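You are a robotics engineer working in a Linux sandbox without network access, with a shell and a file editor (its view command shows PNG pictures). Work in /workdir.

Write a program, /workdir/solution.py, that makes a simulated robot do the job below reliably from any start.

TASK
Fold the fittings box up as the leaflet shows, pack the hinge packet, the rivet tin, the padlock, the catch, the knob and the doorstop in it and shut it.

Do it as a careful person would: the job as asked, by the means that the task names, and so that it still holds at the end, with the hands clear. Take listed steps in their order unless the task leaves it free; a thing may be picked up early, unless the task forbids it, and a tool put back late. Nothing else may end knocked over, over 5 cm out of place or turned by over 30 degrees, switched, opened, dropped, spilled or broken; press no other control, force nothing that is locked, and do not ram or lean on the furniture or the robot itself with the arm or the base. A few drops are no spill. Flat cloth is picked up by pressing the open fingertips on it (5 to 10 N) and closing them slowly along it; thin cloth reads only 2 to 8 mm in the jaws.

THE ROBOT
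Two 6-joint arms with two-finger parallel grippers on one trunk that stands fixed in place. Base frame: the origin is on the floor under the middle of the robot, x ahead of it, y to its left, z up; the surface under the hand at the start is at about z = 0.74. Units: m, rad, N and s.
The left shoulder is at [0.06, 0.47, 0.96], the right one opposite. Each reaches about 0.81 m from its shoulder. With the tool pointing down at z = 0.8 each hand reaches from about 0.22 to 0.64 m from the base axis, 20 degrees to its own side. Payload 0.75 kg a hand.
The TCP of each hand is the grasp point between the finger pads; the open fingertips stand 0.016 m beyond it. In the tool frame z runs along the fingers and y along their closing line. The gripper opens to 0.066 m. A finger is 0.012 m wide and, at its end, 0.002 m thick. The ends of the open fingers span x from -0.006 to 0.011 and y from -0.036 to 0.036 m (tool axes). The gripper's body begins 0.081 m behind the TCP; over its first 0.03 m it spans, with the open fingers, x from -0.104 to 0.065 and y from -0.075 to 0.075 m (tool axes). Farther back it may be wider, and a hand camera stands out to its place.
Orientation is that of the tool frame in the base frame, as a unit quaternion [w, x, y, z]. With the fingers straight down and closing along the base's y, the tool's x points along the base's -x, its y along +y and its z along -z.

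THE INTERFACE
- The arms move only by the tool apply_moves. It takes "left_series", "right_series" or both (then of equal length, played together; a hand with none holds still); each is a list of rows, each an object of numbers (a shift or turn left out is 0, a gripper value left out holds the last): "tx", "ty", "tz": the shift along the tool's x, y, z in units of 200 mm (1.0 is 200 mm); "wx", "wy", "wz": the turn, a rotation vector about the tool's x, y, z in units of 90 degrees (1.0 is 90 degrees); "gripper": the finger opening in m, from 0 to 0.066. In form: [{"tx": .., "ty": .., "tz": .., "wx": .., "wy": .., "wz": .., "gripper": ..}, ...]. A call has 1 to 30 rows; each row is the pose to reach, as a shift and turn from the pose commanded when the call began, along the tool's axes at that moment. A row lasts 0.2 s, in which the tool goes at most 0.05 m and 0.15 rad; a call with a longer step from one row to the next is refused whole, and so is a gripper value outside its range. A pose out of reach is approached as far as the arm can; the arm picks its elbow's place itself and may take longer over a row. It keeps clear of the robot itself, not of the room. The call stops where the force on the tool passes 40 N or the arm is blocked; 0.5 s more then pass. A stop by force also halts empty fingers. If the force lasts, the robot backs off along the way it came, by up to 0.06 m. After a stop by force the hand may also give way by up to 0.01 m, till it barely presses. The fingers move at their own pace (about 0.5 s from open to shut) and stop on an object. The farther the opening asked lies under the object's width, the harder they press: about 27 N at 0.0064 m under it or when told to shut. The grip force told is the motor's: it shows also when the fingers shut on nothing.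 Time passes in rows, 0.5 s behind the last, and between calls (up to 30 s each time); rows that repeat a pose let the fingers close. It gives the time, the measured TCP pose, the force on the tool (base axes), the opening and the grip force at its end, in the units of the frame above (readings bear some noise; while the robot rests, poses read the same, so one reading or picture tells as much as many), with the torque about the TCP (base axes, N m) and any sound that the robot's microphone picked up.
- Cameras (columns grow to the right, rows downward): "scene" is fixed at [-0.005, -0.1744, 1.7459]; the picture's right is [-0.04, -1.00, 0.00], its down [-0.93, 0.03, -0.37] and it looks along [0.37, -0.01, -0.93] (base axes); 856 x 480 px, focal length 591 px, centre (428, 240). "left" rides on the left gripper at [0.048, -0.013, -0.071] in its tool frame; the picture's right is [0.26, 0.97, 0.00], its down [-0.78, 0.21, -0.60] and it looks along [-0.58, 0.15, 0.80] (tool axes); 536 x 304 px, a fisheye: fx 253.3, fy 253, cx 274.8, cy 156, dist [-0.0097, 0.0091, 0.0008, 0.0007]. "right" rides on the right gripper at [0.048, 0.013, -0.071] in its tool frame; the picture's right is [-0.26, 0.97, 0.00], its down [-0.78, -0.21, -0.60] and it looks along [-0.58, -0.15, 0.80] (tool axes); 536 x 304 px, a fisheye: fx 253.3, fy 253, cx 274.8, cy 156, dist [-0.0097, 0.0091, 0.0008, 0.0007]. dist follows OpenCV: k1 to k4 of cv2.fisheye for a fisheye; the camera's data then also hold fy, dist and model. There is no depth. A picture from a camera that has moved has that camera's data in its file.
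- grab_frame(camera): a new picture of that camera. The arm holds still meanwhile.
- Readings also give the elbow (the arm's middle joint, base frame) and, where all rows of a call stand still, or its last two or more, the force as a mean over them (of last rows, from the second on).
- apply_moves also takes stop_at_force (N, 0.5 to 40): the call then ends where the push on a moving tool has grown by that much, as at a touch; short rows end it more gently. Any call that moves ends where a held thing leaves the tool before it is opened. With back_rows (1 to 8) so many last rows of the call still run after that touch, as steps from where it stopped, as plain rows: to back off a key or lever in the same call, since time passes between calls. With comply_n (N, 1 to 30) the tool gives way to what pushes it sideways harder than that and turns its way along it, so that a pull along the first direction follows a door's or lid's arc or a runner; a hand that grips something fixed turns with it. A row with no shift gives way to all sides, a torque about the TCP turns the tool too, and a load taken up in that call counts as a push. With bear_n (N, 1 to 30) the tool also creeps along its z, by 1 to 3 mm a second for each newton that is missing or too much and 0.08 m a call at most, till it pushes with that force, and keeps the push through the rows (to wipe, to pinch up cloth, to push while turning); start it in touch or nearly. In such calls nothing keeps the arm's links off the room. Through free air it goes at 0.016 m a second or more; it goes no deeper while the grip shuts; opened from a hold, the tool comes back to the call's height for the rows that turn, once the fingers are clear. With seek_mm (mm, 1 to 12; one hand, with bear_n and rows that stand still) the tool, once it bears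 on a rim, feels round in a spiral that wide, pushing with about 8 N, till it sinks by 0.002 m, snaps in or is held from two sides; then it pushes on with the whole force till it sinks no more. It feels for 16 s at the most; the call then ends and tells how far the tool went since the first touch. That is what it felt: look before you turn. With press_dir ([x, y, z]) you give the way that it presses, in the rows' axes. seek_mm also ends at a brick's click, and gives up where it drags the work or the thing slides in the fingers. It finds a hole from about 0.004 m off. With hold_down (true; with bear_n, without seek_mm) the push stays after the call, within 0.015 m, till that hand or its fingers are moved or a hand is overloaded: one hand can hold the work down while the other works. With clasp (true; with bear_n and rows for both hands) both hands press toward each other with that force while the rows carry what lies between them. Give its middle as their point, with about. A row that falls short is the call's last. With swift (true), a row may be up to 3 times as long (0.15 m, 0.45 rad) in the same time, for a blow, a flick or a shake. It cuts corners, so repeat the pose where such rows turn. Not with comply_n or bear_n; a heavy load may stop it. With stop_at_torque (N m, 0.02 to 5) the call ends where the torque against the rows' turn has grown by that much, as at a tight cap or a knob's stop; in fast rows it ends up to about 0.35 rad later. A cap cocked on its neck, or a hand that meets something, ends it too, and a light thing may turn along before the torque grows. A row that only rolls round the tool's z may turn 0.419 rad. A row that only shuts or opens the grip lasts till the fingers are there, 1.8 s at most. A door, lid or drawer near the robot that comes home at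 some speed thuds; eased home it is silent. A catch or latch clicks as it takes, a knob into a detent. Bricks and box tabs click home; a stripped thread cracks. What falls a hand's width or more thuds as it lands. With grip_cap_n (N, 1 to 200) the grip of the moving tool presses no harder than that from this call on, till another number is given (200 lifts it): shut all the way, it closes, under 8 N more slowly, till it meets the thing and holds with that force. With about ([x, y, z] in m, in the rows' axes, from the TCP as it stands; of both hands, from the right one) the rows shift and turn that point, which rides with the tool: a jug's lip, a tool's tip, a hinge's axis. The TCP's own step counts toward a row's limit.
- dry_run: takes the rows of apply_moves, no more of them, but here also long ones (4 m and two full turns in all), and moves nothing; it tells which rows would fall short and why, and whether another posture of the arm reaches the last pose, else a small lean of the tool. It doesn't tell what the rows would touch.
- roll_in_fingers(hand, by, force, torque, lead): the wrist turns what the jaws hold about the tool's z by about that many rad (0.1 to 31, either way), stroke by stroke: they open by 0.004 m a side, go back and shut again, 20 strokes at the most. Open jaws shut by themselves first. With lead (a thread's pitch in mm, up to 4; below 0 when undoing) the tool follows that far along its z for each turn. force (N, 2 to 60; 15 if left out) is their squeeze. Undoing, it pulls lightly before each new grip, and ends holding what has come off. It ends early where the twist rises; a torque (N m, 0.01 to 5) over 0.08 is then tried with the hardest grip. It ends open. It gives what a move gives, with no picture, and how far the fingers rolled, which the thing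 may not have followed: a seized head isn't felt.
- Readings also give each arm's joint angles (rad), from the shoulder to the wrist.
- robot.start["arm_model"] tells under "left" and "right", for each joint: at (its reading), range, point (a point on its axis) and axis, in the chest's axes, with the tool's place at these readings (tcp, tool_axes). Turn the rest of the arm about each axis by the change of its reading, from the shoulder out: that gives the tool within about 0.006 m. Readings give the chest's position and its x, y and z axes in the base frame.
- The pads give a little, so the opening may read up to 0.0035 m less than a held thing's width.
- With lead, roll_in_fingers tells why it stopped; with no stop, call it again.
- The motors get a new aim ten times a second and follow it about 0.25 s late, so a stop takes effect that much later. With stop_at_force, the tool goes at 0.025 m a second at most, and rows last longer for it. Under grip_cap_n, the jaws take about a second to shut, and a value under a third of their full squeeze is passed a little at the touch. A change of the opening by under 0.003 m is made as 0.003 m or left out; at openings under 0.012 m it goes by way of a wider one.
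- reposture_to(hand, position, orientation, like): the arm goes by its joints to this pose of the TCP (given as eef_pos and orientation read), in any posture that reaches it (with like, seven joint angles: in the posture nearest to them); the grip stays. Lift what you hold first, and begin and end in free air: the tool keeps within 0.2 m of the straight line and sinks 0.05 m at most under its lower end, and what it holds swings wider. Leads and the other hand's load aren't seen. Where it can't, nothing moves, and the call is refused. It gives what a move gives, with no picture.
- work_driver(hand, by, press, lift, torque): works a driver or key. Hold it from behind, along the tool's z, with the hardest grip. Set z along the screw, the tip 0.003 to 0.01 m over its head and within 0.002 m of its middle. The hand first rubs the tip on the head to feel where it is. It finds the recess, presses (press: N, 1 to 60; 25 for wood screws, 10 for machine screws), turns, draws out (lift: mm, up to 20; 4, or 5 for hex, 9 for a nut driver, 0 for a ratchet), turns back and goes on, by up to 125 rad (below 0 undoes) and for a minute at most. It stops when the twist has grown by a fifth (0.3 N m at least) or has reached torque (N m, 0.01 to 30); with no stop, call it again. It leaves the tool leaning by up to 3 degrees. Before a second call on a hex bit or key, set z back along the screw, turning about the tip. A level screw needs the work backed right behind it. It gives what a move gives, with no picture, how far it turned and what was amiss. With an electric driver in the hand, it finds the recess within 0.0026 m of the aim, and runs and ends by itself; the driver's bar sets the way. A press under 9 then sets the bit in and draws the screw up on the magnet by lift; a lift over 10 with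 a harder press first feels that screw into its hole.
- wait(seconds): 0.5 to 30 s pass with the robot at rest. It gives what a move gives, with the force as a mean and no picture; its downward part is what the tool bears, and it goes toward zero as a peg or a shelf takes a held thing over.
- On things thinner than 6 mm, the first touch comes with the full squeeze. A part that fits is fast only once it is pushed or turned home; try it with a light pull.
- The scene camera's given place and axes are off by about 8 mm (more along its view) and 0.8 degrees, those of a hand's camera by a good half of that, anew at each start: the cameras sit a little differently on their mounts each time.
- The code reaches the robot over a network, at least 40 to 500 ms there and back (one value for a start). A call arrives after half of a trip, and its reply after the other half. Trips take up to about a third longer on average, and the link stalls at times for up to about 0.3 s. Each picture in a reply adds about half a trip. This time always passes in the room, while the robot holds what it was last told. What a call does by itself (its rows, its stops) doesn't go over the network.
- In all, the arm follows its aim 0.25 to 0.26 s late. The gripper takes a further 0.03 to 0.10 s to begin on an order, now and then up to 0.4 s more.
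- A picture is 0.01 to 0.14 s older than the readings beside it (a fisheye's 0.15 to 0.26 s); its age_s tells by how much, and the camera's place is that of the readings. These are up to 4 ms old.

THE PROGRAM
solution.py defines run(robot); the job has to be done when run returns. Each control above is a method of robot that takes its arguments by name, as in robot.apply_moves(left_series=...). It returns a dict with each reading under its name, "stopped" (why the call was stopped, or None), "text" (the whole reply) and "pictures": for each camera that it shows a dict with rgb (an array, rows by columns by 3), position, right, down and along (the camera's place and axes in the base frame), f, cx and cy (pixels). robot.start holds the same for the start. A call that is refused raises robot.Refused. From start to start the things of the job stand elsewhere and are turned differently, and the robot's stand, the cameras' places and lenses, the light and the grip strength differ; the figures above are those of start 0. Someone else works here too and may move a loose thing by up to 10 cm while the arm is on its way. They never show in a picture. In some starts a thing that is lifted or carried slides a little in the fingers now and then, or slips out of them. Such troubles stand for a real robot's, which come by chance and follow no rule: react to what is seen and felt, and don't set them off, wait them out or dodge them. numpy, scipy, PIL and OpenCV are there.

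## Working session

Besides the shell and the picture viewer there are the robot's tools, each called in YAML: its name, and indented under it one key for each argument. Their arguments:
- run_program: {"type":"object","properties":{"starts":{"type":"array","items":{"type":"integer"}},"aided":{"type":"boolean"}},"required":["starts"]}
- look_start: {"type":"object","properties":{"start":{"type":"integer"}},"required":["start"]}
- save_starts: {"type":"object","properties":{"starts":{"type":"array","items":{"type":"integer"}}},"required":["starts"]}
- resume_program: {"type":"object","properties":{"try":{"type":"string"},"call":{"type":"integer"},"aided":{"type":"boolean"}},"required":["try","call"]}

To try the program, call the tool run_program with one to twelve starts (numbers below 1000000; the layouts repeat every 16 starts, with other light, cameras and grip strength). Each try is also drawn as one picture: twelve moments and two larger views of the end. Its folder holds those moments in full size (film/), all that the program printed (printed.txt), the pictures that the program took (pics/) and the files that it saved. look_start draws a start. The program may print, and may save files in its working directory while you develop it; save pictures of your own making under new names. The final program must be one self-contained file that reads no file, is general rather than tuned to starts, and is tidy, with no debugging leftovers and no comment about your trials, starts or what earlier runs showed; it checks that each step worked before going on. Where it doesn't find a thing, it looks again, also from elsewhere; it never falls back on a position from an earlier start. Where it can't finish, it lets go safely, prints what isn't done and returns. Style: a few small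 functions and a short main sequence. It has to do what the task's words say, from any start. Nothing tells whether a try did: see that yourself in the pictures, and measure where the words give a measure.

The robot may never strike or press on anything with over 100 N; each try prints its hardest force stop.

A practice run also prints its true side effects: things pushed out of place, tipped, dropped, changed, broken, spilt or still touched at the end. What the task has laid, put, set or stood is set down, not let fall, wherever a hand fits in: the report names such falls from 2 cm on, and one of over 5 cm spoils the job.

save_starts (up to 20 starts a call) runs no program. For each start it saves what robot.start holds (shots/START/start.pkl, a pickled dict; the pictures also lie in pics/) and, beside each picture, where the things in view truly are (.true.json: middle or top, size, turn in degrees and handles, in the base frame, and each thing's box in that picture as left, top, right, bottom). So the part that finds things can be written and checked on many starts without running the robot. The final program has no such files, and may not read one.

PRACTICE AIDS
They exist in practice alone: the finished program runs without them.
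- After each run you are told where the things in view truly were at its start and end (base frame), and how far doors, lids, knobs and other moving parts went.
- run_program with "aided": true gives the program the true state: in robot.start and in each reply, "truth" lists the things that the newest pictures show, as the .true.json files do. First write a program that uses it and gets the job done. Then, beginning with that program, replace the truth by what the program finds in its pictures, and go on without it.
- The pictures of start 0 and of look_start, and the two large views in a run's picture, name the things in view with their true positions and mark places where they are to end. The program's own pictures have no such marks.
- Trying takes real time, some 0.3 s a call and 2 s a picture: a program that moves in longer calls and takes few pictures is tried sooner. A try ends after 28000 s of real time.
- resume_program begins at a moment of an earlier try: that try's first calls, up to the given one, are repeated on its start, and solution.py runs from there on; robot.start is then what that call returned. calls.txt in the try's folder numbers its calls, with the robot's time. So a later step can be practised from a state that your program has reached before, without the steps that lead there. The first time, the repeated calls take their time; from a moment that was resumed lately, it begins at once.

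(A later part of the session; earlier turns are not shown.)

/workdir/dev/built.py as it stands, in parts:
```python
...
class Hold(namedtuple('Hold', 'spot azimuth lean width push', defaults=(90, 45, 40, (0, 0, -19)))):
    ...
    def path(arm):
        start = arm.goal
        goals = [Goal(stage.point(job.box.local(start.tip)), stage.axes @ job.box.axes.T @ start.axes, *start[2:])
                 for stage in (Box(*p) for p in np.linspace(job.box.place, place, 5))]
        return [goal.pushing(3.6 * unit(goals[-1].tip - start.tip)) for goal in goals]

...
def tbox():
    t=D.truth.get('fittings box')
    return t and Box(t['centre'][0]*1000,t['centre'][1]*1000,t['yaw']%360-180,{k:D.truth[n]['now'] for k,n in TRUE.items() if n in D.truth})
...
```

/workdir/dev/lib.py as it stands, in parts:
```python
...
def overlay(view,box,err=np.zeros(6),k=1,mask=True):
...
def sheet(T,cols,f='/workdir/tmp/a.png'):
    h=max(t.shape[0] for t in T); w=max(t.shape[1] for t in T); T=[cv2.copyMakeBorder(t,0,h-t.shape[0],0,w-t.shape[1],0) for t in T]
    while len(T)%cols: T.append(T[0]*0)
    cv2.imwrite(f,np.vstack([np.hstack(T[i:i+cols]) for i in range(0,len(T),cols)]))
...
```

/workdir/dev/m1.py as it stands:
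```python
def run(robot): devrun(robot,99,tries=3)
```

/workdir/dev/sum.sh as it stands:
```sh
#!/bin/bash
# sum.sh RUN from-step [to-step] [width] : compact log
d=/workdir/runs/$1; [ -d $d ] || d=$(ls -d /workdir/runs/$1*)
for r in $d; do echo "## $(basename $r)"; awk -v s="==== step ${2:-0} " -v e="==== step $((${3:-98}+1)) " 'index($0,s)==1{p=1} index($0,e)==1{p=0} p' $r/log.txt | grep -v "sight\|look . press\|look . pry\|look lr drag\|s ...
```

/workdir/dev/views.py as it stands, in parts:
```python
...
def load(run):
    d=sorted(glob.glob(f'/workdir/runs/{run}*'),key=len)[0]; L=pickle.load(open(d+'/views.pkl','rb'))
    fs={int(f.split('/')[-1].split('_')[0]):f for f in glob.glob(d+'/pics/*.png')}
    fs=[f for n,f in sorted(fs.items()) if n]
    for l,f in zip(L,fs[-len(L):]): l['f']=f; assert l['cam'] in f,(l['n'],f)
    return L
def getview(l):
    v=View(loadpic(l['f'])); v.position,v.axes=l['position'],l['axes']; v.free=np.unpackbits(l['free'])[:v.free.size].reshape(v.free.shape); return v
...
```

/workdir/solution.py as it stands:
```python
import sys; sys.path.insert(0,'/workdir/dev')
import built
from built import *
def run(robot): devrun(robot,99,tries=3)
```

```bash
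cd /workdir; dev/sum.sh 090_start76 12 12 260; dev/sum.sh 090_start72 11 12 220 | head -120; ls runs/090_start76 | head -40
```

```text
## 090_start76
==== step 12 call 759 t1303 cpu85 02:11 shutting the lid
768 t1323 state raised [389 3 1] B=90 L=45 P=61 nw=97 l[-1 69 56]e[ 0 3 -3]w39F[ 1 0 18] r[ -1 -20 109]e[ 1 -2 -4]w40F[-8 -9 5]
776 t1334 look lr tip_lid 0.40 [389 1 0] [-0.2 -1.6 -0.6] L=60/61 P=61/61
780 t1338 state touched [389 3 1] B=90 L=63 P=65 nw=97 l[ 4 47 103]e[ 0 0 -1]w44F[ 0 -1 5] r[-6 -2 96]e[-4 3 1]w40F[ 2 3 -6]
785 t1343 state backed [390 5 1] B=90 L=63 P=67 nw=97 l[ 4 46 101]e[ 1 1 -3]w44F[1 1 5] r[ -4 -82 42]e[-2 1 0]w66F[0 0 3]
787 t1346 state [ 64. 100.] [390 5 1] B=90 L=65 P=101 nw=97 l[ 2 40 95]e[-2 0 -1]w35F[11 -8 -3] r[ -4 -80 43]e[-2 3 1]w66F[ 0 -2 2]
 miss [-1.8 -2.2 -1.4]
789 t1347 state (64, 119) [390 5 1] B=90 L=64 P=119 nw=97 l[ 1 37 97]e[-2 -1 1]w26F[ 8 -6 -3] r[ -4 -80 43]e[-2 3 1]w66F[ 1 -3 2]
 miss [-2.1 -0.7 0.8]
791 t1350 state (77, 117) [390 5 1] B=90 L=75 P=118 nw=97 l[ 0 43 71]e[-2 -2 2]w27F[2 0 5] r[ -4 -80 43]e[-2 3 1]w66F[-2 -2 2]
 miss [-2.1 -2.3 2.3]
795 t1354 state (81, 112, 18) [392 6 0] B=88 L=76 P=119 nw=97 l[ 1 40 77]e[ 0 -7 13]w27F[ 3 0 -5] r[ -3 -82 44]e[-1 2 1]w66F[-3 -4 -5]
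 miss [ 0.3 -6.4 12.8]
796 t1354 FAILED the flap does not go in ['shut:1899', 'tuck_flap:1793', 'guide:1779'] l[ 1 40 77]e[ 0 -7 13]w27F[ 3 0 -5] r[ -3 -82 44]e[-1 2 1]w66F[-3 -4 -5]
## 090_start72
==== step 11 call 624 t1388 cpu94 02:12 packing
630 t1404 item knob [633 272 740 0] 0.50 [ 0. -9. 0. 0.]
630 t1404 item hinge packet [336 406 740 64] 0.29 [ 27.5 785.5 0. -87. ]
630 t1404 look S pack_all 0.44 [382 6 -1] [-2.3 -3.4 -0.6] P=71/63
633 t1408 item knob [634 272 740 0] 0.50 [ 0.5 -9. 0. 0. ]
633 t1408 item hinge packet [336 406 740 64] 0.30 [ 27.5 785.5 0. -87. ]
633 t1408 look S <lambda> 0.44 [382 6 -1] [-2.3 -3.2 -0.6] P=72/63
635 t1416 item hinge packet [319 413 740 90] 0.32 [ 11. 793. 0. -61.]
637 t1419 item hinge packet [320 377 740 73] 0.20 [ 11.5 757. 0. -78. ]
639 t1422 item hinge packet [396 577 740 -2] 0.15 [ 87.5 957. 0. 27. ]
643 t1435 item hinge packet [ 304 -384 740 150] 0.69 [-4. -3.5 0. -1. ]
645 t1439 item hinge packet [ 303 -382 740 330] 0.69 [-5. -2.5 0. -1. ]
647 t1442 item hinge packet None 0.00 None
650 t1446 item hinge packet [ 305 -382 740 330] 0.95 [-3. -2.5 0. -1. ]
668 t1485 item rivet tin [ 498 -360 740 0] 0.94 [-3. -3.5 0. 0. ]
687 t1521 item padlock [ 458 -432 740 0] 0.84 [-1.5 -3.7 0. 1. ]
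706 t1567 item catch [263 444 740 47] 0.82 [ 6. -1.5 0. 0. ]
 route 722 left 21 6 [29, -18]
726 t1603 item knob [638 274 740 0] 0.95 [ 5. -7.5 0. 0. ]
 route 731 left 21 10 [-19, 18]
745 t1641 item doorstop [448 326 740 0] 0.96 [ 4.5 -5.5 0. 0. ]
748 t1645 item doorstop [448 326 740 0] 0.97 [ 4.5 -6. 0. 0. ]
==== step 12 call 762 t1669 cpu109 02:17 shutting the lid
771 t1693 state raised [384 10 0] B=90 L=46 P=63 nw=98 l[ 2 66 58]e[ 1 1 -1]w40F[-1 2 22] r[ 1 -22 108]e[ 1 -3 -5]w40F[-7 -9 5]
781 t1708 look lr tip_lid 0.43 [383 8 -1] [-0.6 -3. -1.1] L=62/63 P=65/63
786 t1716 state touched [384 11 0] B=90 L=65 P=66 nw=98 l[ 2 46 100]e[-3 -1 2]w43F[ 10 -12 -3] r[-4 -6 93]e[-4 1 -3]w40F[-1 -1 5]
792 t1724 state backed [385 14 0] B=90 L=63 P=73 nw=98 l[ 1 44 101]e[-3 0 3]w43F[ 8 -8 -3] r[ -5 -86 41]e[-2 -1 -1]w66F[ 7 6 -8]
794 t1726 state [ 64. 100.] [385 14 0] B=88 L=66 P=106 nw=98 l[-2 34 96]e[-6 -4 0]w35F[11 -8 -2] r[ -5 -84 44]e[-2 1 2]w66F[ 4 0 -5]
 miss [-5.4 -5.9 -0.5]
796 t1729 state (64, 119) [384 14 0] B=88 L=64 P=119 nw=98 l[-1 31 99]e[-5 -5 3]w29F[ 7 -4 -4] r[ -3 -84 45]e[-1 1 3]w66F[ 4 -1 -7]
 miss [-5. -4.8 3.3]
798 t1732 state (77, 117) [384 14 0] B=89 L=75 P=125 nw=98 l[-2 37 73]e[-6 -6 4]w28F[2 0 4] r[ -4 -83 45]e[-2 2 3]w66F[ 4 2 -6]
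 miss [-5.6 -7.2 4.1]
801 t1736 state (81, 112, 18) [384 14 0] B=89 L=76 P=120 nw=98 l[ 1 39 76]e[-3 -8 11]w26F[ 1 4 -6] r[ -1 -84 47]e[1 1 5]w66F[ 6 2 -10]
 miss [-2.9 -6.8 11.2]
802 t1736 FAILED the flap does not go in ['shut:1899', 'tuck_flap:1793', 'guide:1779'] l[ 1 39 76]e[-3 -8 11]w26F[ 1 4 -6] r[ -1 -84 47]e[1 1 5]w66F[ 6 2 -10]
812 t1762 look S review 0.52 [388 7 -2] [-0.1 -6.6 -0.9] P=64/72
822 t1792 look S inspect 0.46 [389 11 -2] [ 0.9 -2.8 -0.7] B=50/51 L=46/44 P=64/72
833 t1832 state raised [388 14 -1] B=90 L=53 P=72 nw=98 l[ 2 65 59]e[1 1 0]w40F[ 0 2 23] r[ 0 -54 72]e[ 0 -1 -3]w40F[-6 -8 5]
840 t1843 look lr tip_lid 0.37 [390 13 -1] [ 0.7 -3. -1.4] L=64/63 P=72/72
842 t1848 state touched [389 16 0] B=88 L=69 P=73 nw=98 l[ 4 46 92]e[-2 -1 -2]w41F[ 11 -12 -3] r[ -2 -52 69]e[ 0 1 -2]w40F[-2 -3 3]
845 t1852 state backed [389 16 0] B=90 L=66 P=75 nw=98 l[ 4 47 93]e[-2 0 -1]w41F[ 8 -7 -4] r[ -1 -82 43]e[0 0 1]w66F[-7 -8 4]
847 t1854 state [ 64. 100.] [388 17 -1] B=90 L=66 P=108 nw=98 l[ 3 38 93]e[-3 -2 -4]w35F[12 -7 -3] r[ 1 -81 44]e[0 2 2]w66F[-2 -6 1]
 miss [-3.3 -4. -4.2]
849 t1857 state (64, 119) [388 17 -1] B=90 L=66 P=123 nw=98 l[ 3 35 94]e[-3 -2 -1]w28F[ 9 -5 -4] r[ 1 -81 44]e[0 2 2]w66F[-2 -5 1]
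 miss [-2.8 -2.3 -1.4]
851 t1860 state (77, 117) [388 17 -1] B=90 L=76 P=121 nw=98 l[ 2 41 69]e[-3 -4 0]w28F[3 0 4] r[ 1 -81 44]e[0 2 2]w66F[-1 -4 0]
 miss [-3.1 -4.1 0.1]
854 t1864 state (81, 112, 18) [390 21 -1] B=89 L=77 P=130 nw=98 l[ 2 37 72]e[-2 -7 8]w25F[-2 5 -6] r[ -1 -82 46]e[0 5 4]w66F[-4 -6 -2]
 miss [-1.9 -9.4 7.9]
856 t1866 state freed [390 25 -1] B=90 L=75 P=74 nw=98 l[ 5 59 69]e[ 0 -3 8]w66F[ 9 -11 -5] r[ -2 -81 49]e[-2 10 6]w66F[-1 -3 -3]
858 t1869 state down [390 25 -1] B=90 L=85 P=44 nw=98 l[ 6 62 51]e[1 0 7]w66F[-6 6 12] r[ -2 -81 49]e[-2 10 7]w66F[ 0 -1 -2]
861 t1878 state home [390 25 -1] B=90 L=85 P=42 nw=98 l[ 6 63 50]e[1 1 7]w66F[-3 0 18] r[ -2 -78 51]e[-2 12 9]w66F[-1 -1 0]
873 t1905 look S review 0.53 [391 20 -1] [ 3.5 -10.1 -1.4]
883 t1935 look S inspect 0.49 [389 27 -1] [ 1.1 -2.9 -1.2] B=50/51 L=53/51 P=57/58
883 t1935 FAILED the lid does not stay shut ['shut:1905'] r[ -60 -212 95]e[ 0 0 -1]w66F[-2 -3 2]
890 t1955 look S review 0.53 [390 27 -1] [ 2.4 -3.1 -1.3]
900 t1985 look S inspect 0.49 [389 27 -1] [ 1.5 -2.8 -1.2] B=50/51 L=53/51 P=57/58
911 t2025 state raised [388 30 0] B=90 L=62 P=58 nw=98 l[ 3 65 58]e[ 1 1 -1]w40F[-1 3 23] r[ -1 -65 62]e[-1 -2 -3]w40F[ -8 -11 7]
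918 t2036 look lr tip_lid 0.36 [390 28 -1] [ 1.1 -4.1 -0.9] L=58/58 P=59/58
922 t2044 state touched [390 32 0] B=90 L=62 P=66 nw=98 l[ 4 41 107]e[-1 -2 -1]w44F[ 2 -2 5] r[ -2 -65 63]e[ 1 0 -2]w40F[-3 -4 3]
925 t2048 state backed [390 33 0] B=88 L=63 P=71 nw=98 l[ 3 40 105]e[-2 -2 -3]w44F[ 0 -1 4] r[ 0 -83 41]e[ 1 1 -1]w66F[-7 -8 3]
927 t2050 state [ 64. 100.] [389 34 0] B=89 L=67 P=114 nw=98 l[ 4 34 96]e[-2 -3 -1]w35F[11 -8 -3] r[ 1 -82 42]e[1 3 0]w66F[-1 -5 0]
 miss [-2.4 -5.9 -1. ]
929 t2053 state (64, 119) [389 35 0] B=89 L=67 P=127 nw=98 l[ 4 33 97]e[-1 -2 1]w29F[ 9 -5 -5] r[ 1 -83 43]e[1 3 0]w66F[-1 -5 1]
 miss [-1.4 -2.2 0.9]
931 t2055 state (77, 117) [389 35 0] B=89 L=77 P=126 nw=98 l[ 2 37 71]e[-3 -6 2]w28F[1 1 5] r[ 0 -82 43]e[1 3 0]w66F[-1 -5 1]
 miss [-2.8 -5.8 1.8]
933 t2058 state (81, 112, 18) [388 35 0] B=90 L=78 P=127 nw=98 l[ 3 39 69]e[-4 -6 5]w26F[-2 3 -5] r[ 0 -81 43]e[-1 5 0]w66F[ 0 -4 0]
 miss [-4. -7.4 4.7]
935 t2061 state freed [388 38 -1] B=90 L=79 P=97 nw=98 l[ 6 62 63]e[-1 -1 2]w66F[ 10 -10 -4] r[ -2 -81 43]e[-4 8 1]w66F[-1 -3 0]
937 t2063 state down [388 38 0] B=90 L=90 P=90 nw=98 l[ 7 64 41]e[-1 2 -2]w66F[ 0 -2 6] r[ -3 -81 43]e[-4 8 1]w66F[ 0 -3 0]
940 t2072 state home [388 39 0] B=90 L=92 P=88 nw=98 l[ 5 67 37]e[-2 5 -6]w66F[ 3 -4 12] r[ -4 -81 43]e[-5 9 1]w66F[-1 -2 -1]
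952 t2100 look S review 0.56 [395 42 -1] [ 7.7 2.4 -1. ]
962 t2130 look S inspect 0.53 [387 38 -1] [ 0.1 -2.5 -1.1] B=88/88 L=92/91 P=78/88
calls.txt
ck0.pkl
ck1.pkl
ck10.pkl
ck11.pkl
ck12.pkl
ck2.pkl
ck3.pkl
ck4.pkl
ck5.pkl
ck6.pkl
ck7.pkl
ck8.pkl
ck9.pkl
film
film.png
log.txt
pics
printed.txt
solution.py
views.pkl
```

```bash
cd /workdir; cat src/c_view.py; sed -n 1,214p src/e_find.py
```

```text
# ---------------------------------------------------------------- pictures

FINGER = vec((7, -0.5, 18), (7, 4, 18), (12, -0.5, -60), (13, 27, -30), (16, 44, -45), (16, 46, -75))


class View:
    """A picture, the camera that took it, and which of its pixels the robot doesn't hide."""

    def __init__(self, picture):
        u, _, v = np.linalg.svd(vec(picture['right'], picture['down'], picture['along']).T)
        self.position, self.axes = self.told = 1000 * vec(*picture['position']), u @ v
        self.focal = vec(picture['f'], picture.get('fy', picture['f']))
        self.centre = vec(picture['cx'], picture['cy']) - 0.5
        self.fisheye, self.doubt = picture.get('dist'), (0.7, 0.004)  # doubt: of the camera's place and axes
        self.rgb = np.asarray(picture['rgb'], np.float32)
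        red, green, blue = cv2.split(cv2.GaussianBlur(self.rgb, (0, 0), 0.7))
        self.bright = np.log(0.55 * red + 0.45 * green + 12)
        self.tan = np.log((red + green + 16) / (2 * blue + 16))
        self.colour = cv2.merge([self.bright, self.tan, np.log((red + 8) / (green + 8))])
        self.free = np.ones(red.shape, np.uint8)
        if self.fisheye is not None:
            rows, columns = np.indices(red.shape)
            self.free[np.hypot(columns - self.centre[0], rows - self.centre[1]) > 1.04 * self.focal[0]] = 0

    def adjust(self, error):
        self.position, self.axes = self.position + error[:3], self.axes @ rotation(error[3:])

    def stretch(self, angle):
        return 1 + sum(k * angle ** (2 * i + 2) for i, k in enumerate(self.fisheye))

    def pixels(self, points, error=np.zeros(6)):
        p = (points - self.position - error[:3]) @ self.axes @ rotation(error[3:])
        if self.fisheye is None:
            return p[..., :2] / np.maximum(p[..., 2:], 1) * self.focal + self.centre
        angle = np.arctan2(norm(p[..., :2], axis=-1, keepdims=True), p[..., 2:])
        return unit(p[..., :2]) * angle * self.stretch(angle) * self.focal + self.centre

    def rays(self, pixels):
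        m = (np.asarray(pixels, float) - self.centre) / self.focal
        radius = norm(m, axis=-1, keepdims=True)
        angle = np.arctan(radius) if self.fisheye is None else radius / self.stretch(radius / self.stretch(radius))
        return np.concatenate([unit(m) * np.sin(angle), np.cos(angle)], -1) @ self.axes.T

    def on_level(self, pixels, z):
        rays = self.rays(pixels)
        return self.position + rays * (z - self.position[2]) / np.minimum(rays[..., 2:], -1e-3)

    @staticmethod
    def sample(image, pixels, mode=cv2.INTER_LINEAR):
        grid = pixels.astype(np.float32).reshape(len(pixels), -1, 2)
        return cv2.remap(image, grid, None, mode).reshape(pixels.shape[:-1] + image.shape[2:])

    def shows(self, pixels):
        return self.sample(self.free, pixels, cv2.INTER_NEAREST) > 0

    def hull(self, points):
        return cv2.convexHull(np.clip(self.pixels(points), -3000, 3000).round().astype(np.int32))

    def hide(self, points):
        cv2.fillConvexPoly(self.free, self.hull(points), 0)

    def hide_fingers(self, position, axes, width):
        for side in (1, -1):
            corners = (np.vstack([FINGER, FINGER * (-1, 1, 1)]) + (0, width / 2, 0)) * (1, side, 1)
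            self.hide(position + np.vstack([corners, *((corners + c) / 2 for c in corners)]) @ axes.T)

    def hide_balls(self, balls):
        ring = vec(*((np.cos(a), np.sin(a)) for a in np.arange(0, 6.2, 0.5)))
        for *centre, radius in balls:
            sight = unit(centre - self.position)
            if sight @ self.axes[:, 2] > 0.3:
                across = unit(np.cross(sight, self.axes[:, 0]))
                self.hide(centre + 1.15 * radius * ring @ vec(across, np.cross(sight, across)))

    def strays(self, points, error):
        """How many of some points that should show card are less tan than the well lit ones among them."""
        pixels = self.pixels(points, error)
        bright, tan, _ = self.sample(self.colour, pixels)[self.shows(pixels)].T
        return ramp(np.median(tan[bright >= np.median(bright)]) - tan, 0.05, 0.12).sum() if len(tan) else 0

    def steps(self, pixels, normals, tangents, reach, kinds, level):
        """Offsets and strengths of what looks like each point's kind of edge, across that edge."""
        offsets = np.arange(-reach - 2, reach + 2.01, 0.5)
        grid = pixels[:, None] + normals[:, None] * offsets[:, None]
        seen = self.shows(grid)

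        def fall(image):
            v = sum(self.sample(image, grid + unit(tangents)[:, None] * d) for d in (-1.2, 0, 1.2)) / 3
            return (v[:, 2:-6] + v[:, 3:-5] - v[:, 5:-3] - v[:, 6:-2]) / 2
        light, fluted = fall(self.bright), kinds == FLUTES
        s = np.where(kinds[:, None] == OUTLINE, 2 * fall(self.tan), np.where(level[:, None], light, 0.7 * abs(light)))
        if fluted.any():
            rows = vec(*(self.sample(self.bright, grid[fluted] + tangents[fluted, None] * d) for d in range(-6, 7, 2)))
            ripple = abs(rows[:-2] - 2 * rows[1:-1] + rows[2:])
            s[fluted] = cv2.GaussianBlur(np.median(ripple, 0), (15, 1), 3)[:, 4:-4] - 0.03
        seen = seen[:, :-8] & seen[:, 8:]
        a, b, c = s[:, :-2], s[:, 1:-1], s[:, 2:]
        peak = (b >= a) & (b > c) & (b > 0.035) & seen[:, :-2] & seen[:, 2:]
        where = offsets[5:-5] + 0.25 * (a - c) / np.minimum(a - 2 * b + c, -1e-6)
        return np.where(peak, where, 0), np.where(peak, np.minimum(b / 0.2, 1), 0)


Fit = namedtuple('Fit', 'box cameras spread score share')


def fit_box(box, views, shift=4, hinges=None, scales=(6, 4, 2.5, 1.5, 1)):
    """Fits the box's place, some of its hinges and the cameras' errors to the edges in the pictures.

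    shift and hinges tell how unsure each is; scales are the pixel distances over which edges attract.
    """
    hinges = hinges or {}
    own = 3 + len(hinges)
    sigma = np.r_[shift, shift, shift / 3, list(hinges.values()), np.repeat([view.doubt for view in views], 3)]

    def state(x):
        x = x * sigma
        bent = {name: box.angle(name) + change for name, change in zip(hinges, x[3:])}
        return Box(*box.place + x[:3], {**box.angles, **bent}), x[own:].reshape(-1, 6)

    def measure(k, view, x, scale):
        now, errors = state(x)
        ids, places, kinds = now.edges(view.position + errors[k, :3])
        keep = view.shows(view.pixels(now.carry(BORDER_PANEL[ids], places), errors[k]))
        ids, places, kinds = ids[keep], places[keep], kinds[keep]
        if not len(ids):
            return np.zeros((0, len(x))), *np.zeros((2, 0, 4 * int(2 * scale + 2) - 1)), np.zeros(0)

        def project(x, nudge=0):
            moved, errors = state(x)
            return view.pixels(moved.carry(BORDER_PANEL[ids], places + nudge), errors[k])
        pixels = project(x)
        along = project(x, 0.1 * BORDER_DIR[ids]) - pixels
        normals = unit(along[:, ::-1] * (1, -1))
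        normals *= np.sign(((project(x, 0.1 * np.cross(BORDER_DIR[ids], UP)) - pixels) * normals).sum(1))[:, None]
        slopes = np.zeros((len(ids), len(x)))
        for j in [*range(own), *range(own + 6 * k, own + 6 * k + 6)]:
            slopes[:, j] = ((project(x + 1e-3 * np.eye(len(x))[j]) - pixels) * normals).sum(1) * 1e3
        level = (now.frames()[0][BORDER_PANEL[ids], 2, 2] > 0.97) & (BORDER_HINGE[ids] == 0)
        weights = np.minimum(norm(along, axis=1) * 13, 1) * vec(1, 0.5, 1.5)[kinds]
        return slopes, *view.steps(pixels, normals, 10 * along, int(2 * scale + 2), kinds, level), weights

    x = np.zeros(len(sigma))
    for scale in scales:
        slopes, offsets, strengths, weights = map(np.concatenate, zip(*(
            measure(k, view, x, scale) for k, view in enumerate(views))))
        change = np.zeros(len(x))
        for _ in range(5):
            pull = strengths ** 2 * np.exp(-0.5 * ((offsets - (slopes @ change)[:, None]) / scale) ** 2)
            total = pull.sum(1)
            match = total / (total + 0.25)
            trust = match * weights / (2 * scale ** 2)
            information = slopes.T @ (slopes * trust[:, None]) + np.eye(len(x))
            change = np.linalg.solve(information, slopes.T @ (trust * (pull * offsets).sum(1) / (total + 1e-9)) - x)
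        x = x + change
    spread = np.linalg.inv(information) * np.outer(sigma, sigma)
    box, errors = state(x)
    stray = sum(view.strays(box.faces(), error) for view, error in zip(views, errors))
    score = (match - 0.15) @ weights - x @ x / 2 - 0.8 * stray
    return Fit(box, errors, spread, score, match @ weights / (weights.sum() + 5))


def best(fits):
    return max(fits, key=lambda fit: fit.score)
# ---------------------------------------------------------------- finding things

CELL = 2.5
MAP = np.stack(np.meshgrid(np.arange(130, 800, CELL), np.arange(-720, 720, CELL), BENCH, indexing='ij'), -1)[:, :, 0]
Fitting = namedtuple('Fitting', 'shape width grip turns spot')


def block(length, width, low, high):
    return vec(*product((-length / 2, length / 2), (-width / 2, width / 2), (low, high)))


def disc(diameter, *heights):
    return vec(*((diameter / 2 * np.cos(a), diameter / 2 * np.sin(a), z) for a in np.arange(16) * np.pi / 8
                 for z in heights))


SHACKLE, RIDGE = block(24, 24, 5, 11) + (27, 0, 0), block(46, 18, 3, 16)
# Each fitting's corners, its width and what the jaws read across it, the turn after which it looks the same again
# (0 if round), and its spot in the box.
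FITTINGS = {
    'hinge packet': Fitting(block(79, 25, 0, 20), 25, 24, 180, (-52, -20)),
    'rivet tin': Fitting(disc(39, 0, 20), 39, 38, 0, (52, -33)),
    'padlock': Fitting(block(30, 34, 0, 16), 34, 33, 360, (-2, -25)),
    'catch': Fitting(np.vstack([block(46, 28, 0, 3), RIDGE]), 28, 18, 180, (52, 22)),
    'knob': Fitting(np.vstack([disc(20, 0), disc(30, 15, 21), disc(22, 24)]), 30, 26, 0, (-52, 41)),
    'doorstop': Fitting(np.vstack([disc(34, 0), disc(29, 22)]), 34, 29, 0, (-2, 37))}


def placed(shape, place):
    """A shape's points when it stands at (x, y, z, yaw)."""
    return shape @ yawed(place[3]).T + place[:3]


def grown(mask, by):
    return cv2.distanceTransform(np.uint8(~mask), cv2.DIST_L2, 5) <= by / CELL


def footprint(name):
    """Points that fill a fitting."""
    shape = np.vstack([FITTINGS[name].shape] + [SHACKLE] * (name == 'padlock'))
    return np.vstack([shape * t + corner * (1 - t) for corner in shape[::1 + len(shape) // 9] for t in (0.15, 0.3, 0.5, 1)])


def cell(points):
    return np.round((points[:, :2] - MAP[0, 0, :2]) / CELL).astype(int)


def cells(points):
    """The map's cells that points lie over."""
    mask, (i, j) = np.zeros(MAP.shape[:2], bool), cell(points).T
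    keep = (i >= 0) & (i < mask.shape[0]) & (j >= 0) & (j < mask.shape[1])
    mask[i[keep], j[keep]] = True
    return mask


def covered(view, points):
    """The map's cells that a surface, given by its points, hides in a view."""
    return ~grown(~grown(cells(view.on_level(view.pixels(points), BENCH)), 9), 9)


def search_box(view, box, hinges):
    """Finds the box anywhere on the bench, by its card being brighter and more tan than what surrounds it."""
    pixels = view.pixels(MAP)
    card, seen = view.sample(view.bright + 3 * np.minimum(view.tan, 0.7), pixels), view.shows(pixels)
    card = np.where(seen, np.clip(card - np.median(card[seen]), -0.5, 0.9), 0.2).astype(np.float32)
    guesses = []
    for yaw in box.place[2] + np.arange(-60, 60, 4) if box.angle('front') else range(-180, 180, 4):
        trial = Box(450, 0, yaw, box.angles)
        shape = covered(view, trial.surface())
        rim = grown(shape, 25) & ~shape
        left, top, width, height = cv2.boundingRect(np.uint8(rim))
        pattern = np.float32(shape / shape.sum() - rim / rim.sum())[top:top + height, left:left + width]
        match = cv2.matchTemplate(cv2.copyMakeBorder(card, 40, 40, 40, 40, cv2.BORDER_CONSTANT), pattern, cv2.TM_CCORR)
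        _, score, _, (column, row) = cv2.minMaxLoc(match)
        trial.place[:2] += (vec(row - top, column - left) - 40) * CELL
        guesses.append((score, trial))
    guesses = [guess for _, guess in sorted(guesses, key=lambda g: -g[0])[:6]]
    return best(fit_box(guess, [view], 12, hinges, (8, 5, 3, 1.5, 1)) for guess in guesses)


def tints(colour):
    """How much each pixel looks like each fitting, from its colour against the bench's."""
    light, yellow, red = np.moveaxis(colour + np.float32((0, 0.22, 0.13)), -1, 0)
    grey = ramp(np.hypot(yellow, 1.5 * red), 0.23, 0.11)
    return {'hinge packet': ramp(yellow, -0.08, -0.2),
            'rivet tin': ramp(red, -0.03, -0.11) * ramp(abs(yellow - 0.07), 0.22, 0.14),
            'padlock': ramp(yellow - 2.6 * red, 0.15, 0.35) * ramp(yellow + 0.6 * light, 0.38, 0.52),
            'catch': grey * ramp(light, 0.05, 0.25),
            'knob': ramp(red, 0.5, 0.75),
            'doorstop': grey * ramp(light, -0.1, -0.25),
            'steel': grey}


def locate(view, name, place):
    """Fits a fitting's shape to a picture near a place. Gives the place and how well it fits, up to 1."""
    fitting = FITTINGS[name]
    ring = view.pixels(placed(np.vstack([disc(size, 0) for size in (60, 80, 100, 120)]), place))
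    if view.shows(ring).sum() < 10:
        return place, 0
    colours = view.sample(view.colour, ring)[view.shows(ring)]
    woody = colours[:, 2] >= np.percentile(colours[:, 2], 30)
    left, top, width, height = cv2.boundingRect(np.int32(np.clip(ring, 0, vec(*view.free.shape[::-1]) - 1)))
    window = np.s_[top:top + height, left:left + width]
    tint, seen = tints(view.colour[window] - np.median(colours[woody], 0)), view.free[window] > 0
    own = np.maximum(tint[name], tint['catch'] * 0.8) if name in ('hinge packet', 'rivet tin') else tint[name]

    def area(shape, place):
        return cv2.fillConvexPoly(np.zeros(seen.shape, np.uint8), view.hull(placed(shape, place)) - (left, top), 1) > 0

    def shaded(place):
        return area(RIDGE, place) & ~area(RIDGE[1::2], place) if name == 'catch' else ~seen

    def overlap(place):
        body, dim = area(fitting.shape, place) & seen, shaded(place)
        total = (own - 0.45)[body & ~dim].sum() + 0.25 * own[body & dim].sum()
        return total + (tint['steel'][area(SHACKLE, place) & seen].sum() if name == 'padlock' else 0)

    for step in (8, 8, 4, 4, 2, 2, 1, 1, 0.5):
        place = max((place + vec(x, y, 0, 0) * step for x, y in product((0, -1, 1), repeat=2)), key=overlap)
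        turns = range(0, fitting.turns, 15) if step > 2 else vec(0, -2, 2) * step
        if fitting.turns:
            place = max((place + vec(0, 0, 0, turn) for turn in turns), key=overlap)
    whole = area(fitting.shape, place)
    body, rim = whole & seen, area(fitting.shape + 9 * unit(fitting.shape * (1, 1, 0)), place) & ~whole & seen
    if body.sum() < 0.5 * cv2.contourArea(view.hull(placed(fitting.shape, place))) or not rim.any():
        return place, 0
    body &= ~shaded(place)
    return place, min(own[body].mean(), 2.5 * tint[name][body].mean()) - 1.5 * max(own[rim].mean() - 0.1, 0)


def opened(mask, by):
    """A mask without its parts that are narrower than twice some length."""
    return grown(~grown(~mask, by), by)


def around(image):
    """The mean of a map between 25 and 50 mm from each cell."""
    outer, inner = (cv2.blur(np.float32(image), (size, size)) for size in (41, 21))
    return (41 ** 2 * outer - 21 ** 2 * inner) / (41 ** 2 - 21 ** 2)


def find_boards(white):
    """Points on each leaflet's board and stand. A board leans back by 30 degrees from its lower edge."""
    count, sheets = cv2.connectedComponents(np.uint8(grown(~grown(~grown(white, 3), 7), 11)))
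    nearest = vec(-np.inf, *(MAP[sheets == k][:, 0].min() for k in range(1, count)))
    lower = np.uint8(MAP[..., 0] < nearest[sheets] + 140)  # higher up, one board may hide the gap to the next
    for outline in map(cv2.convexHull, cv2.findContours(lower, cv2.RETR_EXTERNAL, cv2.CHAIN_APPROX_NONE)[0]):
        if cv2.contourArea(outline) * CELL ** 2 < 8000:
            continue
        corners = MAP[tuple(cv2.approxPolyDP(outline, 2, True)[:, 0, ::-1].T)]
        edges = [(a, b) for a, b in zip(corners, np.roll(corners, -1, 0)) if abs(unit(b - a)[1]) > 0.9]
        a, b = min(edges, key=lambda edge: (edge[0] + edge[1])[0] - norm(edge[1] - edge[0]) / 2, default=corners[:2])
        a, b = sorted((a, b), key=lambda end: abs(end[1]))
        along = unit(b - a)
        back = np.cross(along, UP) * np.sign(along[1])
        span = (corners - a)[(corners - a) @ back < 15] @ along
        foot = a + np.outer(span.min() + np.linspace(-5, max(np.ptp(span), 418) + 5, 54), along)
        yield from (foot + back * d + UP * 1.73 * d for d in range(0, 155, 4))
        yield from (foot[[0, -1]] + back * d + UP * z for d in range(0, 200, 8) for z in range(0, int(1.7 * d), 8))


class Room:
    """The bench as a picture shows it: where it is bare, the leaflets' boards and the clutter of other things."""

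    def __init__(self, view, box):
        pixels, card = view.pixels(MAP), covered(view, box.surface())
        colour, seen = view.sample(view.colour, pixels), view.shows(pixels)
        self.view, self.wood = view, np.median(colour[grown(card, 60) & ~grown(card, 12) & seen], 0)
        light, yellow, red = cv2.split(cv2.GaussianBlur(colour, (0, 0), 1.2) - self.wood)
        white = seen & (MAP[..., 0] > 450) & (light > 0.1) & (np.hypot(yellow + 0.2, 2 * red + 0.24) < 0.12)
        self.boards = np.vstack([MAP[-1, -1], *find_boards(white)])
        self.hidden = ~seen | covered(view, self.boards)
        plain = (np.hypot(*np.gradient(light)) < 0.045) & (np.hypot(yellow, 2 * red) < 0.13)
        _, patches, sizes, _ = cv2.connectedComponentsWithStats(np.uint8(opened(plain & ~self.hidden & ~card, 12)))
        self.bare = (patches > 0) & (sizes[patches, cv2.CC_STAT_AREA] * CELL ** 2 > 8000)
        outline = cv2.convexHull(np.argwhere(self.bare)[:, ::-1])
        self.bench = cv2.fillConvexPoly(np.zeros(seen.shape, np.uint8), outline, 1) > 0
        self.clutter = opened(~(plain | grown(card | self.hidden, 10) | grown(~self.bench, 8)), 4)

    def solids(self, places):
        """Points on the boards and on all clutter but the fittings at these places."""
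        fittings = [covered(self.view, placed(footprint(name), place)) for name, place in places.items()]
        others = opened(self.clutter & ~grown(np.any([self.clutter & False, *fittings], 0), 12), 5)
        feet = MAP[::3, ::3][others[::3, ::3]]
        points = np.vstack([feet + UP * z for z in (8, 22, 36, 50)] + [self.boards[:1]])
        behind = self.view.on_level(self.view.pixels(points), BENCH)
        return np.vstack([self.boards, points[View.sample(np.uint8(others), cell(behind)[:, ::-1]) > 0]])

    def crop(self, view, but):
        """Hides all that a view shows beside the bench, but for a thing given by its points."""
        points = view.on_level(np.indices(view.free.shape[::-1]).T.reshape(-1, 2), BENCH)
        spots = np.clip(cell(points)[:, ::-1], -9, 9999).reshape(*view.free.shape, 2)
        bench = view.sample(np.uint8(grown(self.bench, 8)), spots, cv2.INTER_NEAREST)
        view.free &= cv2.dilate(cv2.fillConvexPoly(bench, view.hull(but), 1), np.ones((15, 15)))
        return view

    def find(self, name, view):
        """Searches a view of the bench for a fitting. Gives its place and how well it fits."""
        pixels = view.pixels(MAP + UP * 15)
        colour, hidden = view.sample(view.colour, pixels), ~view.shows(pixels) | covered(view, self.boards)
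        colour -= self.wood if view is self.view else np.median(colour[self.bare & ~hidden], 0)
        colour[..., 0] -= cv2.medianBlur(np.uint8(np.clip(colour[..., 0] * 80 + 128, 0, 255)), 41) / 80 - 1.6
        tint = tints(colour)[name] * ~hidden
        crowd = around(np.maximum(self.clutter, 0.5 * (~self.bench | self.hidden)))
        hope = (cv2.GaussianBlur(tint, (0, 0), 4) - around(tint)) * (1 - crowd) * grown(self.bench, 25)
        found = [(None, 0)]
        for _ in range(4):
            peak = np.unravel_index(hope.argmax(), hope.shape)
            if hope[peak] > 0.1:
                place, score = locate(view, name, vec(*MAP[peak], 0))
                found.append((place, score * (1 - crowd[peak])))
            hope[grown(cells(MAP[peak][None]), 35)] = 0
        dbg(found=found[1:])
        return max(found, key=lambda pair: pair[1])
```

```bash
cd /workdir; tail -15 runs/090_start76/log.txt | cut -c1-300; cat runs/090_start76/printed.txt | tail; ls runs/090_start76/pics | tail -8; cat dev/lib.py dev/views.py dev/rm.py; cat dev/build.py
```

```text
780 t1338 state touched [389   3   1] T=80 I=99 B=90 L=63 P=65 fbe=90 nbe=90 fw=96 nw=97 l[  4  47 103]e[ 0  0 -1]w44F[ 0 -1  5] r[-6 -2 96]e[-4  3  1]w40F[ 2  3 -6]
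785 t1343 state backed [390   5   1] T=80 I=99 B=90 L=63 P=67 fbe=90 nbe=90 fw=96 nw=97 l[  4  46 101]e[ 1  1 -3]w44F[1 1 5] r[ -4 -82  42]e[-2  1  0]w66F[0 0 3]
787 t1346 state [ 64. 100.] [390   5   1] T=80 I=99 B=90 L=65 P=101 fbe=90 nbe=90 fw=96 nw=97 l[ 2 40 95]e[-2  0 -1]w35F[11 -8 -3] r[ -4 -80  43]e[-2  3  1]w66F[ 0 -2  2]
     miss [-1.8 -2.2 -1.4]
789 t1347 state (64, 119) [390   5   1] T=80 I=99 B=90 L=64 P=119 fbe=90 nbe=90 fw=96 nw=97 l[ 1 37 97]e[-2 -1  1]w26F[ 8 -6 -3] r[ -4 -80  43]e[-2  3  1]w66F[ 1 -3  2]
     miss [-2.1 -0.7  0.8]
791 t1350 state (77, 117) [390   5   1] T=80 I=99 B=90 L=75 P=118 fbe=90 nbe=90 fw=96 nw=97 l[ 0 43 71]e[-2 -2  2]w27F[2 0 5] r[ -4 -80  43]e[-2  3  1]w66F[-2 -2  2]
     miss [-2.1 -2.3  2.3]
   !! 793 stopped in row 3 (left hand): the held thing left the tool; the commanded pose is now the measured one
   !! 794 stopped in row 2 (left hand): the held thing left the tool; the commanded pose is now the measured one
795 t1354 state (81, 112, 18) [392   6   0] T=80 I=99 B=88 L=76 P=119 fbe=90 nbe=90 fw=96 nw=97 l[ 1 40 77]e[ 0 -7 13]w27F[ 3  0 -5] r[ -3 -82  44]e[-1  2  1]w66F[-3 -4 -5]
     miss [ 0.3 -6.4 12.8]
796 t1354 FAILED the flap does not go in ['shut:1899', 'tuck_flap:1793', 'guide:1779'] l[ 1 40 77]e[ 0 -7 13]w27F[ 3  0 -5] r[ -3 -82  44]e[-1  2  1]w66F[-3 -4 -5]
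806 t1376 FAILED the box is not in sight ['review:1928', 'survey:1060'] 
809 t1380 FAILED the box is not in sight ['review:1928', 'survey:1060'] 
Trouble: stopped in row 4 (right hand): the force on the tool passed its limit at 40 N (the readings are from after the stop); the commanded pose is now the measured one
Trouble: the flap does not go in
Trouble: the box is not in sight
Trouble: the box is not in sight
stopped in step 12
832_scene.json
832_scene.png
836_scene.json
836_scene.png
846_scene.json
846_scene.png
849_scene.json
849_scene.png
import glob,json,pickle,sys,time
def dbg(*a,**k): LAST.update(k)
LAST={}
exec(''.join(open(f).read() for f in sorted(glob.glob('/workdir/src/[a-z]_*.py'))))
np.set_printoptions(suppress=True,linewidth=200,precision=2)
TRUE={'front':'front wall','top':'wall top','inner':'inner wall','back':'back wall','lid':'lid','flap':'lid flap','far side':'left side','near side':'right side','far front ear':'left front ear','near front ear':'right front ear','far back ear':'left back ear','near back ear':'right back ear','far wing':'left lid wing','near wing':'right lid wing'}
def loadpic(f):
    d=json.load(open(f[:-3]+'json')); d['rgb']=cv2.imread(f)[...,::-1].copy(); return d
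def overlay(view,box,err=np.zeros(6),k=1,mask=True):
    im=np.clip(255*(view.rgb[...,::-1]/255)**0.8,0,255).astype(np.uint8)
    if mask: im[view.free==0,0]=140
    im=cv2.resize(im,None,fx=k,fy=k,interpolation=cv2.INTER_CUBIC)
    if box is not None:
        ids,pl,out=box.edges(view.position+err[:3]); px=view.pixels(box.carry(BORDER_PANEL[ids],pl),err)
        for p,o in zip(px,out):
            if abs(p).max()<2000: cv2.circle(im,tuple(((p+0.5)*k-0.5).round().astype(int).tolist()),1 if k>1 else 0,[(0,255,0),(0,0,255),(255,255,0)][o],-1)
    return cv2.rotate(im,cv2.ROTATE_180) if view.fisheye is not None else im
def sheet(T,cols,f='/workdir/tmp/a.png'):
    h=max(t.shape[0] for t in T); w=max(t.shape[1] for t in T); T=[cv2.copyMakeBorder(t,0,h-t.shape[0],0,w-t.shape[1],0) for t in T]
    while len(T)%cols: T.append(T[0]*0)
    cv2.imwrite(f,np.vstack([np.hstack(T[i:i+cols]) for i in range(0,len(T),cols)]))
def label(im,s): cv2.putText(im,s,(5,16),0,0.5,(0,255,255),1); return im
from lib import *
def load(run):
    d=sorted(glob.glob(f'/workdir/runs/{run}*'),key=len)[0]; L=pickle.load(open(d+'/views.pkl','rb'))
    fs={int(f.split('/')[-1].split('_')[0]):f for f in glob.glob(d+'/pics/*.png')}
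    fs=[f for n,f in sorted(fs.items()) if n]
    for l,f in zip(L,fs[-len(L):]): l['f']=f; assert l['cam'] in f,(l['n'],f)
    return L
def getview(l):
    v=View(loadpic(l['f'])); v.position,v.axes=l['position'],l['axes']; v.free=np.unpackbits(l['free'])[:v.free.size].reshape(v.free.shape); return v
def tbox(l):
    T=l['truth']; t=T['fittings box']
    return Box(t['centre'][0]*1000,t['centre'][1]*1000,t['yaw']%360-180,{k:T[n]['now'] for k,n in TRUE.items() if n in T})
def tplace(l,k):
    t=l['truth'].get(k)
    if not t: return None
    c=np.array(t['centre'])*1000; c[2]=BENCH
    if k=='padlock': c=c-12*yawed(t['yaw'])[:,0]
    return vec(*c,t['yaw'])
if __name__=='__main__':
    L=load(sys.argv[1]); sel=sys.argv[2] if len(sys.argv)>2 else ':'
    L=eval(f'L[{sel}]') if ':' in sel else [l for l in L if l['n'] in eval(f'[{sel}]')]
    T=[]
    for l in L:
        v=getview(l); b=l.get('fit'); im=overlay(v,Box(*b[0],b[1]) if b and len(sys.argv)<5 else None,mask=False)
        if l['cam']=='scene': im=im[90:394,130:666].copy()
        T.append(label(im,f"{l['n']} {l['cam']} {l['caller']}"))
    sheet(T,int(sys.argv[3]) if len(sys.argv)>3 else 3)
from lib import *
T=[]
for s in sys.argv[2:]:
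    run,k=s.split(':'); job,n,truth=pickle.load(open(f'/workdir/runs/{run}/ck{k}.pkl','rb'))
    r=job.room; v=r.view
    im=np.clip(255*(v.sample(v.rgb,v.pixels(MAP))/255)**0.7,0,255).astype(np.uint8)[...,::-1].copy()
    o=im.copy(); o[r.bare]=(0,200,0); o[r.hidden]=(200,0,0); o[r.clutter]=(0,0,255); im2=cv2.addWeighted(im,0.65,o,0.35,0)
    cs=cv2.findContours(np.uint8(r.bench),cv2.RETR_EXTERNAL,cv2.CHAIN_APPROX_NONE)[0]; cv2.drawContours(im2,cs,-1,(0,255,255),1)
    im2[cells(r.boards[r.boards[:,2]<BENCH+10])]=(255,0,255)
    im2=cv2.resize(im2[::-1,::-1],None,fx=1.6,fy=1.6)
    T.append(label(im2,s)); print(s,[t['centre'] for n,t in truth.items() if 'leaflet' in n],[np.round(r.boards[i]).tolist() for i in range(1,len(r.boards)) if r.boards[i,2]==BENCH and (r.boards[i-1,2]!=BENCH or r.boards[min(i+1,len(r.boards)-1),2]!=BENCH or i==1)][:3])
sheet(T,int(sys.argv[1]))
import glob,sys,re
src=''.join(open(f).read().rstrip('\n')+'\n\n\n' for f in sorted(glob.glob('/workdir/src/[a-z]_*.py'))).rstrip('\n')+'\n'
if sys.argv[1:]==['final']:
    open('/workdir/solution.py','w').write(''.join(l for l in src.splitlines(True) if 'dbg(' not in l))
else:
    open('/workdir/dev/built.py','w').write(src+'\n'+open('/workdir/dev/tail.py').read())
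    open('/workdir/solution.py','w').write("import sys; sys.path.insert(0,'/workdir/dev')\nimport built\nfrom built import *\n"+open(sys.argv[1]).read())
```

```bash
cd /workdir/dev; python3 build.py m1.py; cat > t20.py <<'E'
from views import *
import sys; sys.path.insert(0,'.')
import built
L=load('090_start76')
job,n,truth=pickle.load(open('../runs/090_start76/ck12.pkl','rb')) if len(sys.argv)>1 else (None,0,0)
T=[]
for l in L[-3:]:
    print(l['n'],l['cam'],l['caller'],l.get('fit'))
    v=getview(l); t=tbox(l); print(t.place,t.angles)
    T.append(overlay(v,t,k=2)[200:800,400:1300] if l['cam']=='scene' else overlay(v,t))
sheet(T,2)
E
python3 t20.py; cat tail.py | head -80
```

```text
796 scene guide None
[392.   6.   0.] {'front': 89.5, 'top': 80.4, 'inner': 98.7, 'back': 88.3, 'lid': 75.5, 'flap': 118.8, 'far side': 88.7, 'near side': 88.7, 'far front ear': 89.6, 'near front ear': 89.6, 'far back ear': 90.1, 'near back ear': 89.5, 'far wing': 96.5, 'near wing': 96.6}
806 scene review None
[391.  22.   1.] {'front': 89.5, 'top': 80.4, 'inner': 98.7, 'back': 50.2, 'lid': 42.4, 'flap': 71.3, 'far side': 88.7, 'near side': 88.7, 'far front ear': 89.6, 'near front ear': 89.6, 'far back ear': 90.1, 'near back ear': 87.4, 'far wing': 96.5, 'near wing': 96.5}
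809 scene review None
[391.  22.   1.] {'front': 89.5, 'top': 80.4, 'inner': 98.7, 'back': 50.2, 'lid': 42.4, 'flap': 71.3, 'far side': 88.7, 'near side': 88.7, 'far front ear': 89.6, 'near front ear': 89.6, 'far back ear': 90.1, 'near back ear': 87.4, 'far wing': 96.5, 'near wing': 96.5}
import pickle,glob,time,os,sys
np.set_printoptions(suppress=True,linewidth=200,precision=1)
TRUE={'front':'front wall','top':'wall top','inner':'inner wall','back':'back wall','lid':'lid','flap':'lid flap','far side':'left side','near side':'right side','far front ear':'left front ear','near front ear':'right front ear','far back ear':'left back ear','near back ear':'right back ear','far wing':'left lid wing','near wing':'right lid wing'}
def say(*a):
    with open('log.txt','a') as f: print(*a,file=f)
class D: truth={}; n=0; job=None; log=[]; pics=0; quiet=False
def tbox():
    t=D.truth.get('fittings box')
    return t and Box(t['centre'][0]*1000,t['centre'][1]*1000,t['yaw']%360-180,{k:D.truth[n]['now'] for k,n in TRUE.items() if n in D.truth})
def tplace(k):
    t=D.truth.get(k)
    if not t: return None
    c=np.array(t['centre'])*1000; c[2]=BENCH
    if k=='padlock': c=c-12*yawed(t['yaw'])[:,0]
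    return vec(*c,t['yaw'])
def take(r):
    for t in r.get('truth',[]): D.truth[t['name'].replace('fittings box ','')]=t
_call=Rig.call
def call(self,control,**a):
    if D.job is not self: D.job=self; take(self.robot.start)
    try: r=_call(self,control,**a)
    except Failed as e: D.n+=1; raise
    D.n+=1; take(r)
    for h in('left','right'):
        F=r.get(h+'_wrist_force')
        if F is not None and norm(F)>33 and control=='apply_moves': say('   force',D.n,h,np.round(F),sys._getframe(3).f_code.co_name)
    for l in r['text'].split('\n'):
        if l and not l.startswith(('left_','right_','chest','time_s','left joints','right joints','taken','stops so far')): say('   !!',D.n,l[:200])
    return r
Rig.call=call
_view=Job.view
def view(self,arm=None):
    v=_view(self,arm); v.n=D.n
    D.log.append(dict(n=D.n,cam=arm.name if arm else 'scene',position=v.position,axes=v.axes,free=np.packbits(v.free),box=(self.box.place.copy(),dict(self.box.angles)),truth=dict(D.truth),places=dict(self.places),errors=self.errors.copy(),
        arms={a.name:dict(q=a.joints,reading=a.reading,tip=a.tip,axes=a.axes,position=a.position,width=a.width) for a in self.arms},caller=sys._getframe(2).f_code.co_name))
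    return v
Job.view=view
def save(): pickle.dump(D.log,open('views.pkl','wb'))
SHORT={'front':'F','top':'T','inner':'I','back':'B','lid':'L','flap':'P','far side':'fs','near side':'ns','far front ear':'ffe','near front ear':'nfe','far back ear':'fbe','near back ear':'nbe','far wing':'fw','near wing':'nw'}
def hands(j):
    t=tbox() or j.box
    return ' '.join(f"{a.name[0]}{np.round(t.local(a.tip)).astype(int)}e{np.round((a.tip-a.goal.tip)@t.axes).astype(int)}w{a.width:.0f}F{np.round(j.reply[a.name+'_wrist_force']).astype(int)}" for a in j.arms if norm(a.goal.tip-a.park.tip)>60)
def dbg(**k):
    j=D.job; T=f"{D.n} t{j.reply['time_s']:.0f}"
    for key,v in k.items():
        t=tbox()
        if key=='route':
            if v[2]>3: say('   route',D.n+1,v[0],v[1],round(v[2]),v[3])
        elif key=='sight': say(T,'sight',v[0] and v[0].name,f'{v[2].share:.2f}',v[2].cameras[0][:3],np.degrees(v[2].cameras[0][3:]))
        elif key=='misfit': D.misfit=v
        elif key in('found','parts'): pass
        elif key=='miss': say('     miss',v)
        elif key=='peek':
            b=j.box; j.box=b.bent({'back':88,'lid':79})
            try: j.look(j.left,scan={'lid':(),'flap':(60,80,98)})
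            except Failed: pass
            j.box=b
        elif key=='look':
            arms,hinge,f=v; b=f.box; D.log[-1]['fit']=(b.place.copy(),dict(b.angles))
            for l in D.log[-max(len(arms),1):]: l['fit']=(b.place.copy(),dict(b.angles)); l['hinge']=hinge; l['group']=D.n
            hinge=hinge and hinges_of(hinge); names=[n for n in SHORT if (hinge and n in hinge) or (t and abs(b.angle(n)-t.angle(n))>5)]
            say(T,'look',''.join(a.name[0] for a in arms) or 'S',sys._getframe(2).f_code.co_name,f'{f.share:.2f}',np.round(b.place).astype(int),b.place-t.place if t else '',*[f"{SHORT[n]}={b.angle(n):.0f}/{t.angle(n) if t else 0:.0f}" for n in names])
        elif key=='item':
            p=tplace(v[0]); e=v[1]-p if p is not None and v[1] is not None else None
            if e is not None: tn=FITTINGS[v[0]].turns; e[3]=(e[3]+tn/2)%tn-tn/2 if tn else 0
            if sys._getframe(1).f_code.co_name!='survey' or (v[2]<0.55 and not j.packed(v[0])) or (e is not None and norm(e[:2])>15 and v[2]>0.4 and j.sightings): say(T,'item',v[0],None if v[1] is None else np.round(v[1]).astype(int),f'{v[2]:.2f}',e)
        elif key=='plan':
            c=v[2]; say(T,'plan',v[0],f'{v[1]:.1f}',c and (c.arm.name,np.round(c.take.axes[:,2],2).tolist(),np.round(c.place).astype(int).tolist()))
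        elif key=='state':
            if D.aided and not v.startswith('lean') and v!='20':
                j.view(); t=tbox()
            say(T,'state',v,*([np.round(t.place).astype(int)]+[f'{SHORT[n]}={a:.0f}' for n,a in t.angles.items() if abs(a)>3 and not(j.locked and n in WALLS and abs(a-90)<4)] if t else []),hands(j))
        elif key=='failed':
            import traceback
            say(T,'FAILED',v,[f'{f.name}:{f.lineno}' for f in traceback.extract_tb(v.__traceback__)[1:]],hands(j))
        else: say(T,key,v)
def checkpoint(job,k):
    r,rep=job.robot,job.reply; job.robot=None; job.reply={a:b for a,b in rep.items() if a!='pictures'}
    pickle.dump((job,D.n,D.truth),open(f'ck{k}.pkl','wb')); job.robot,job.reply=r,rep
    say(f"==== step {k} call {D.n} t{rep['time_s']:.0f} cpu{time.process_time():.0f}",time.strftime('%H:%M'),list(STEPS)[k] if k<len(STEPS) else 'end')
```

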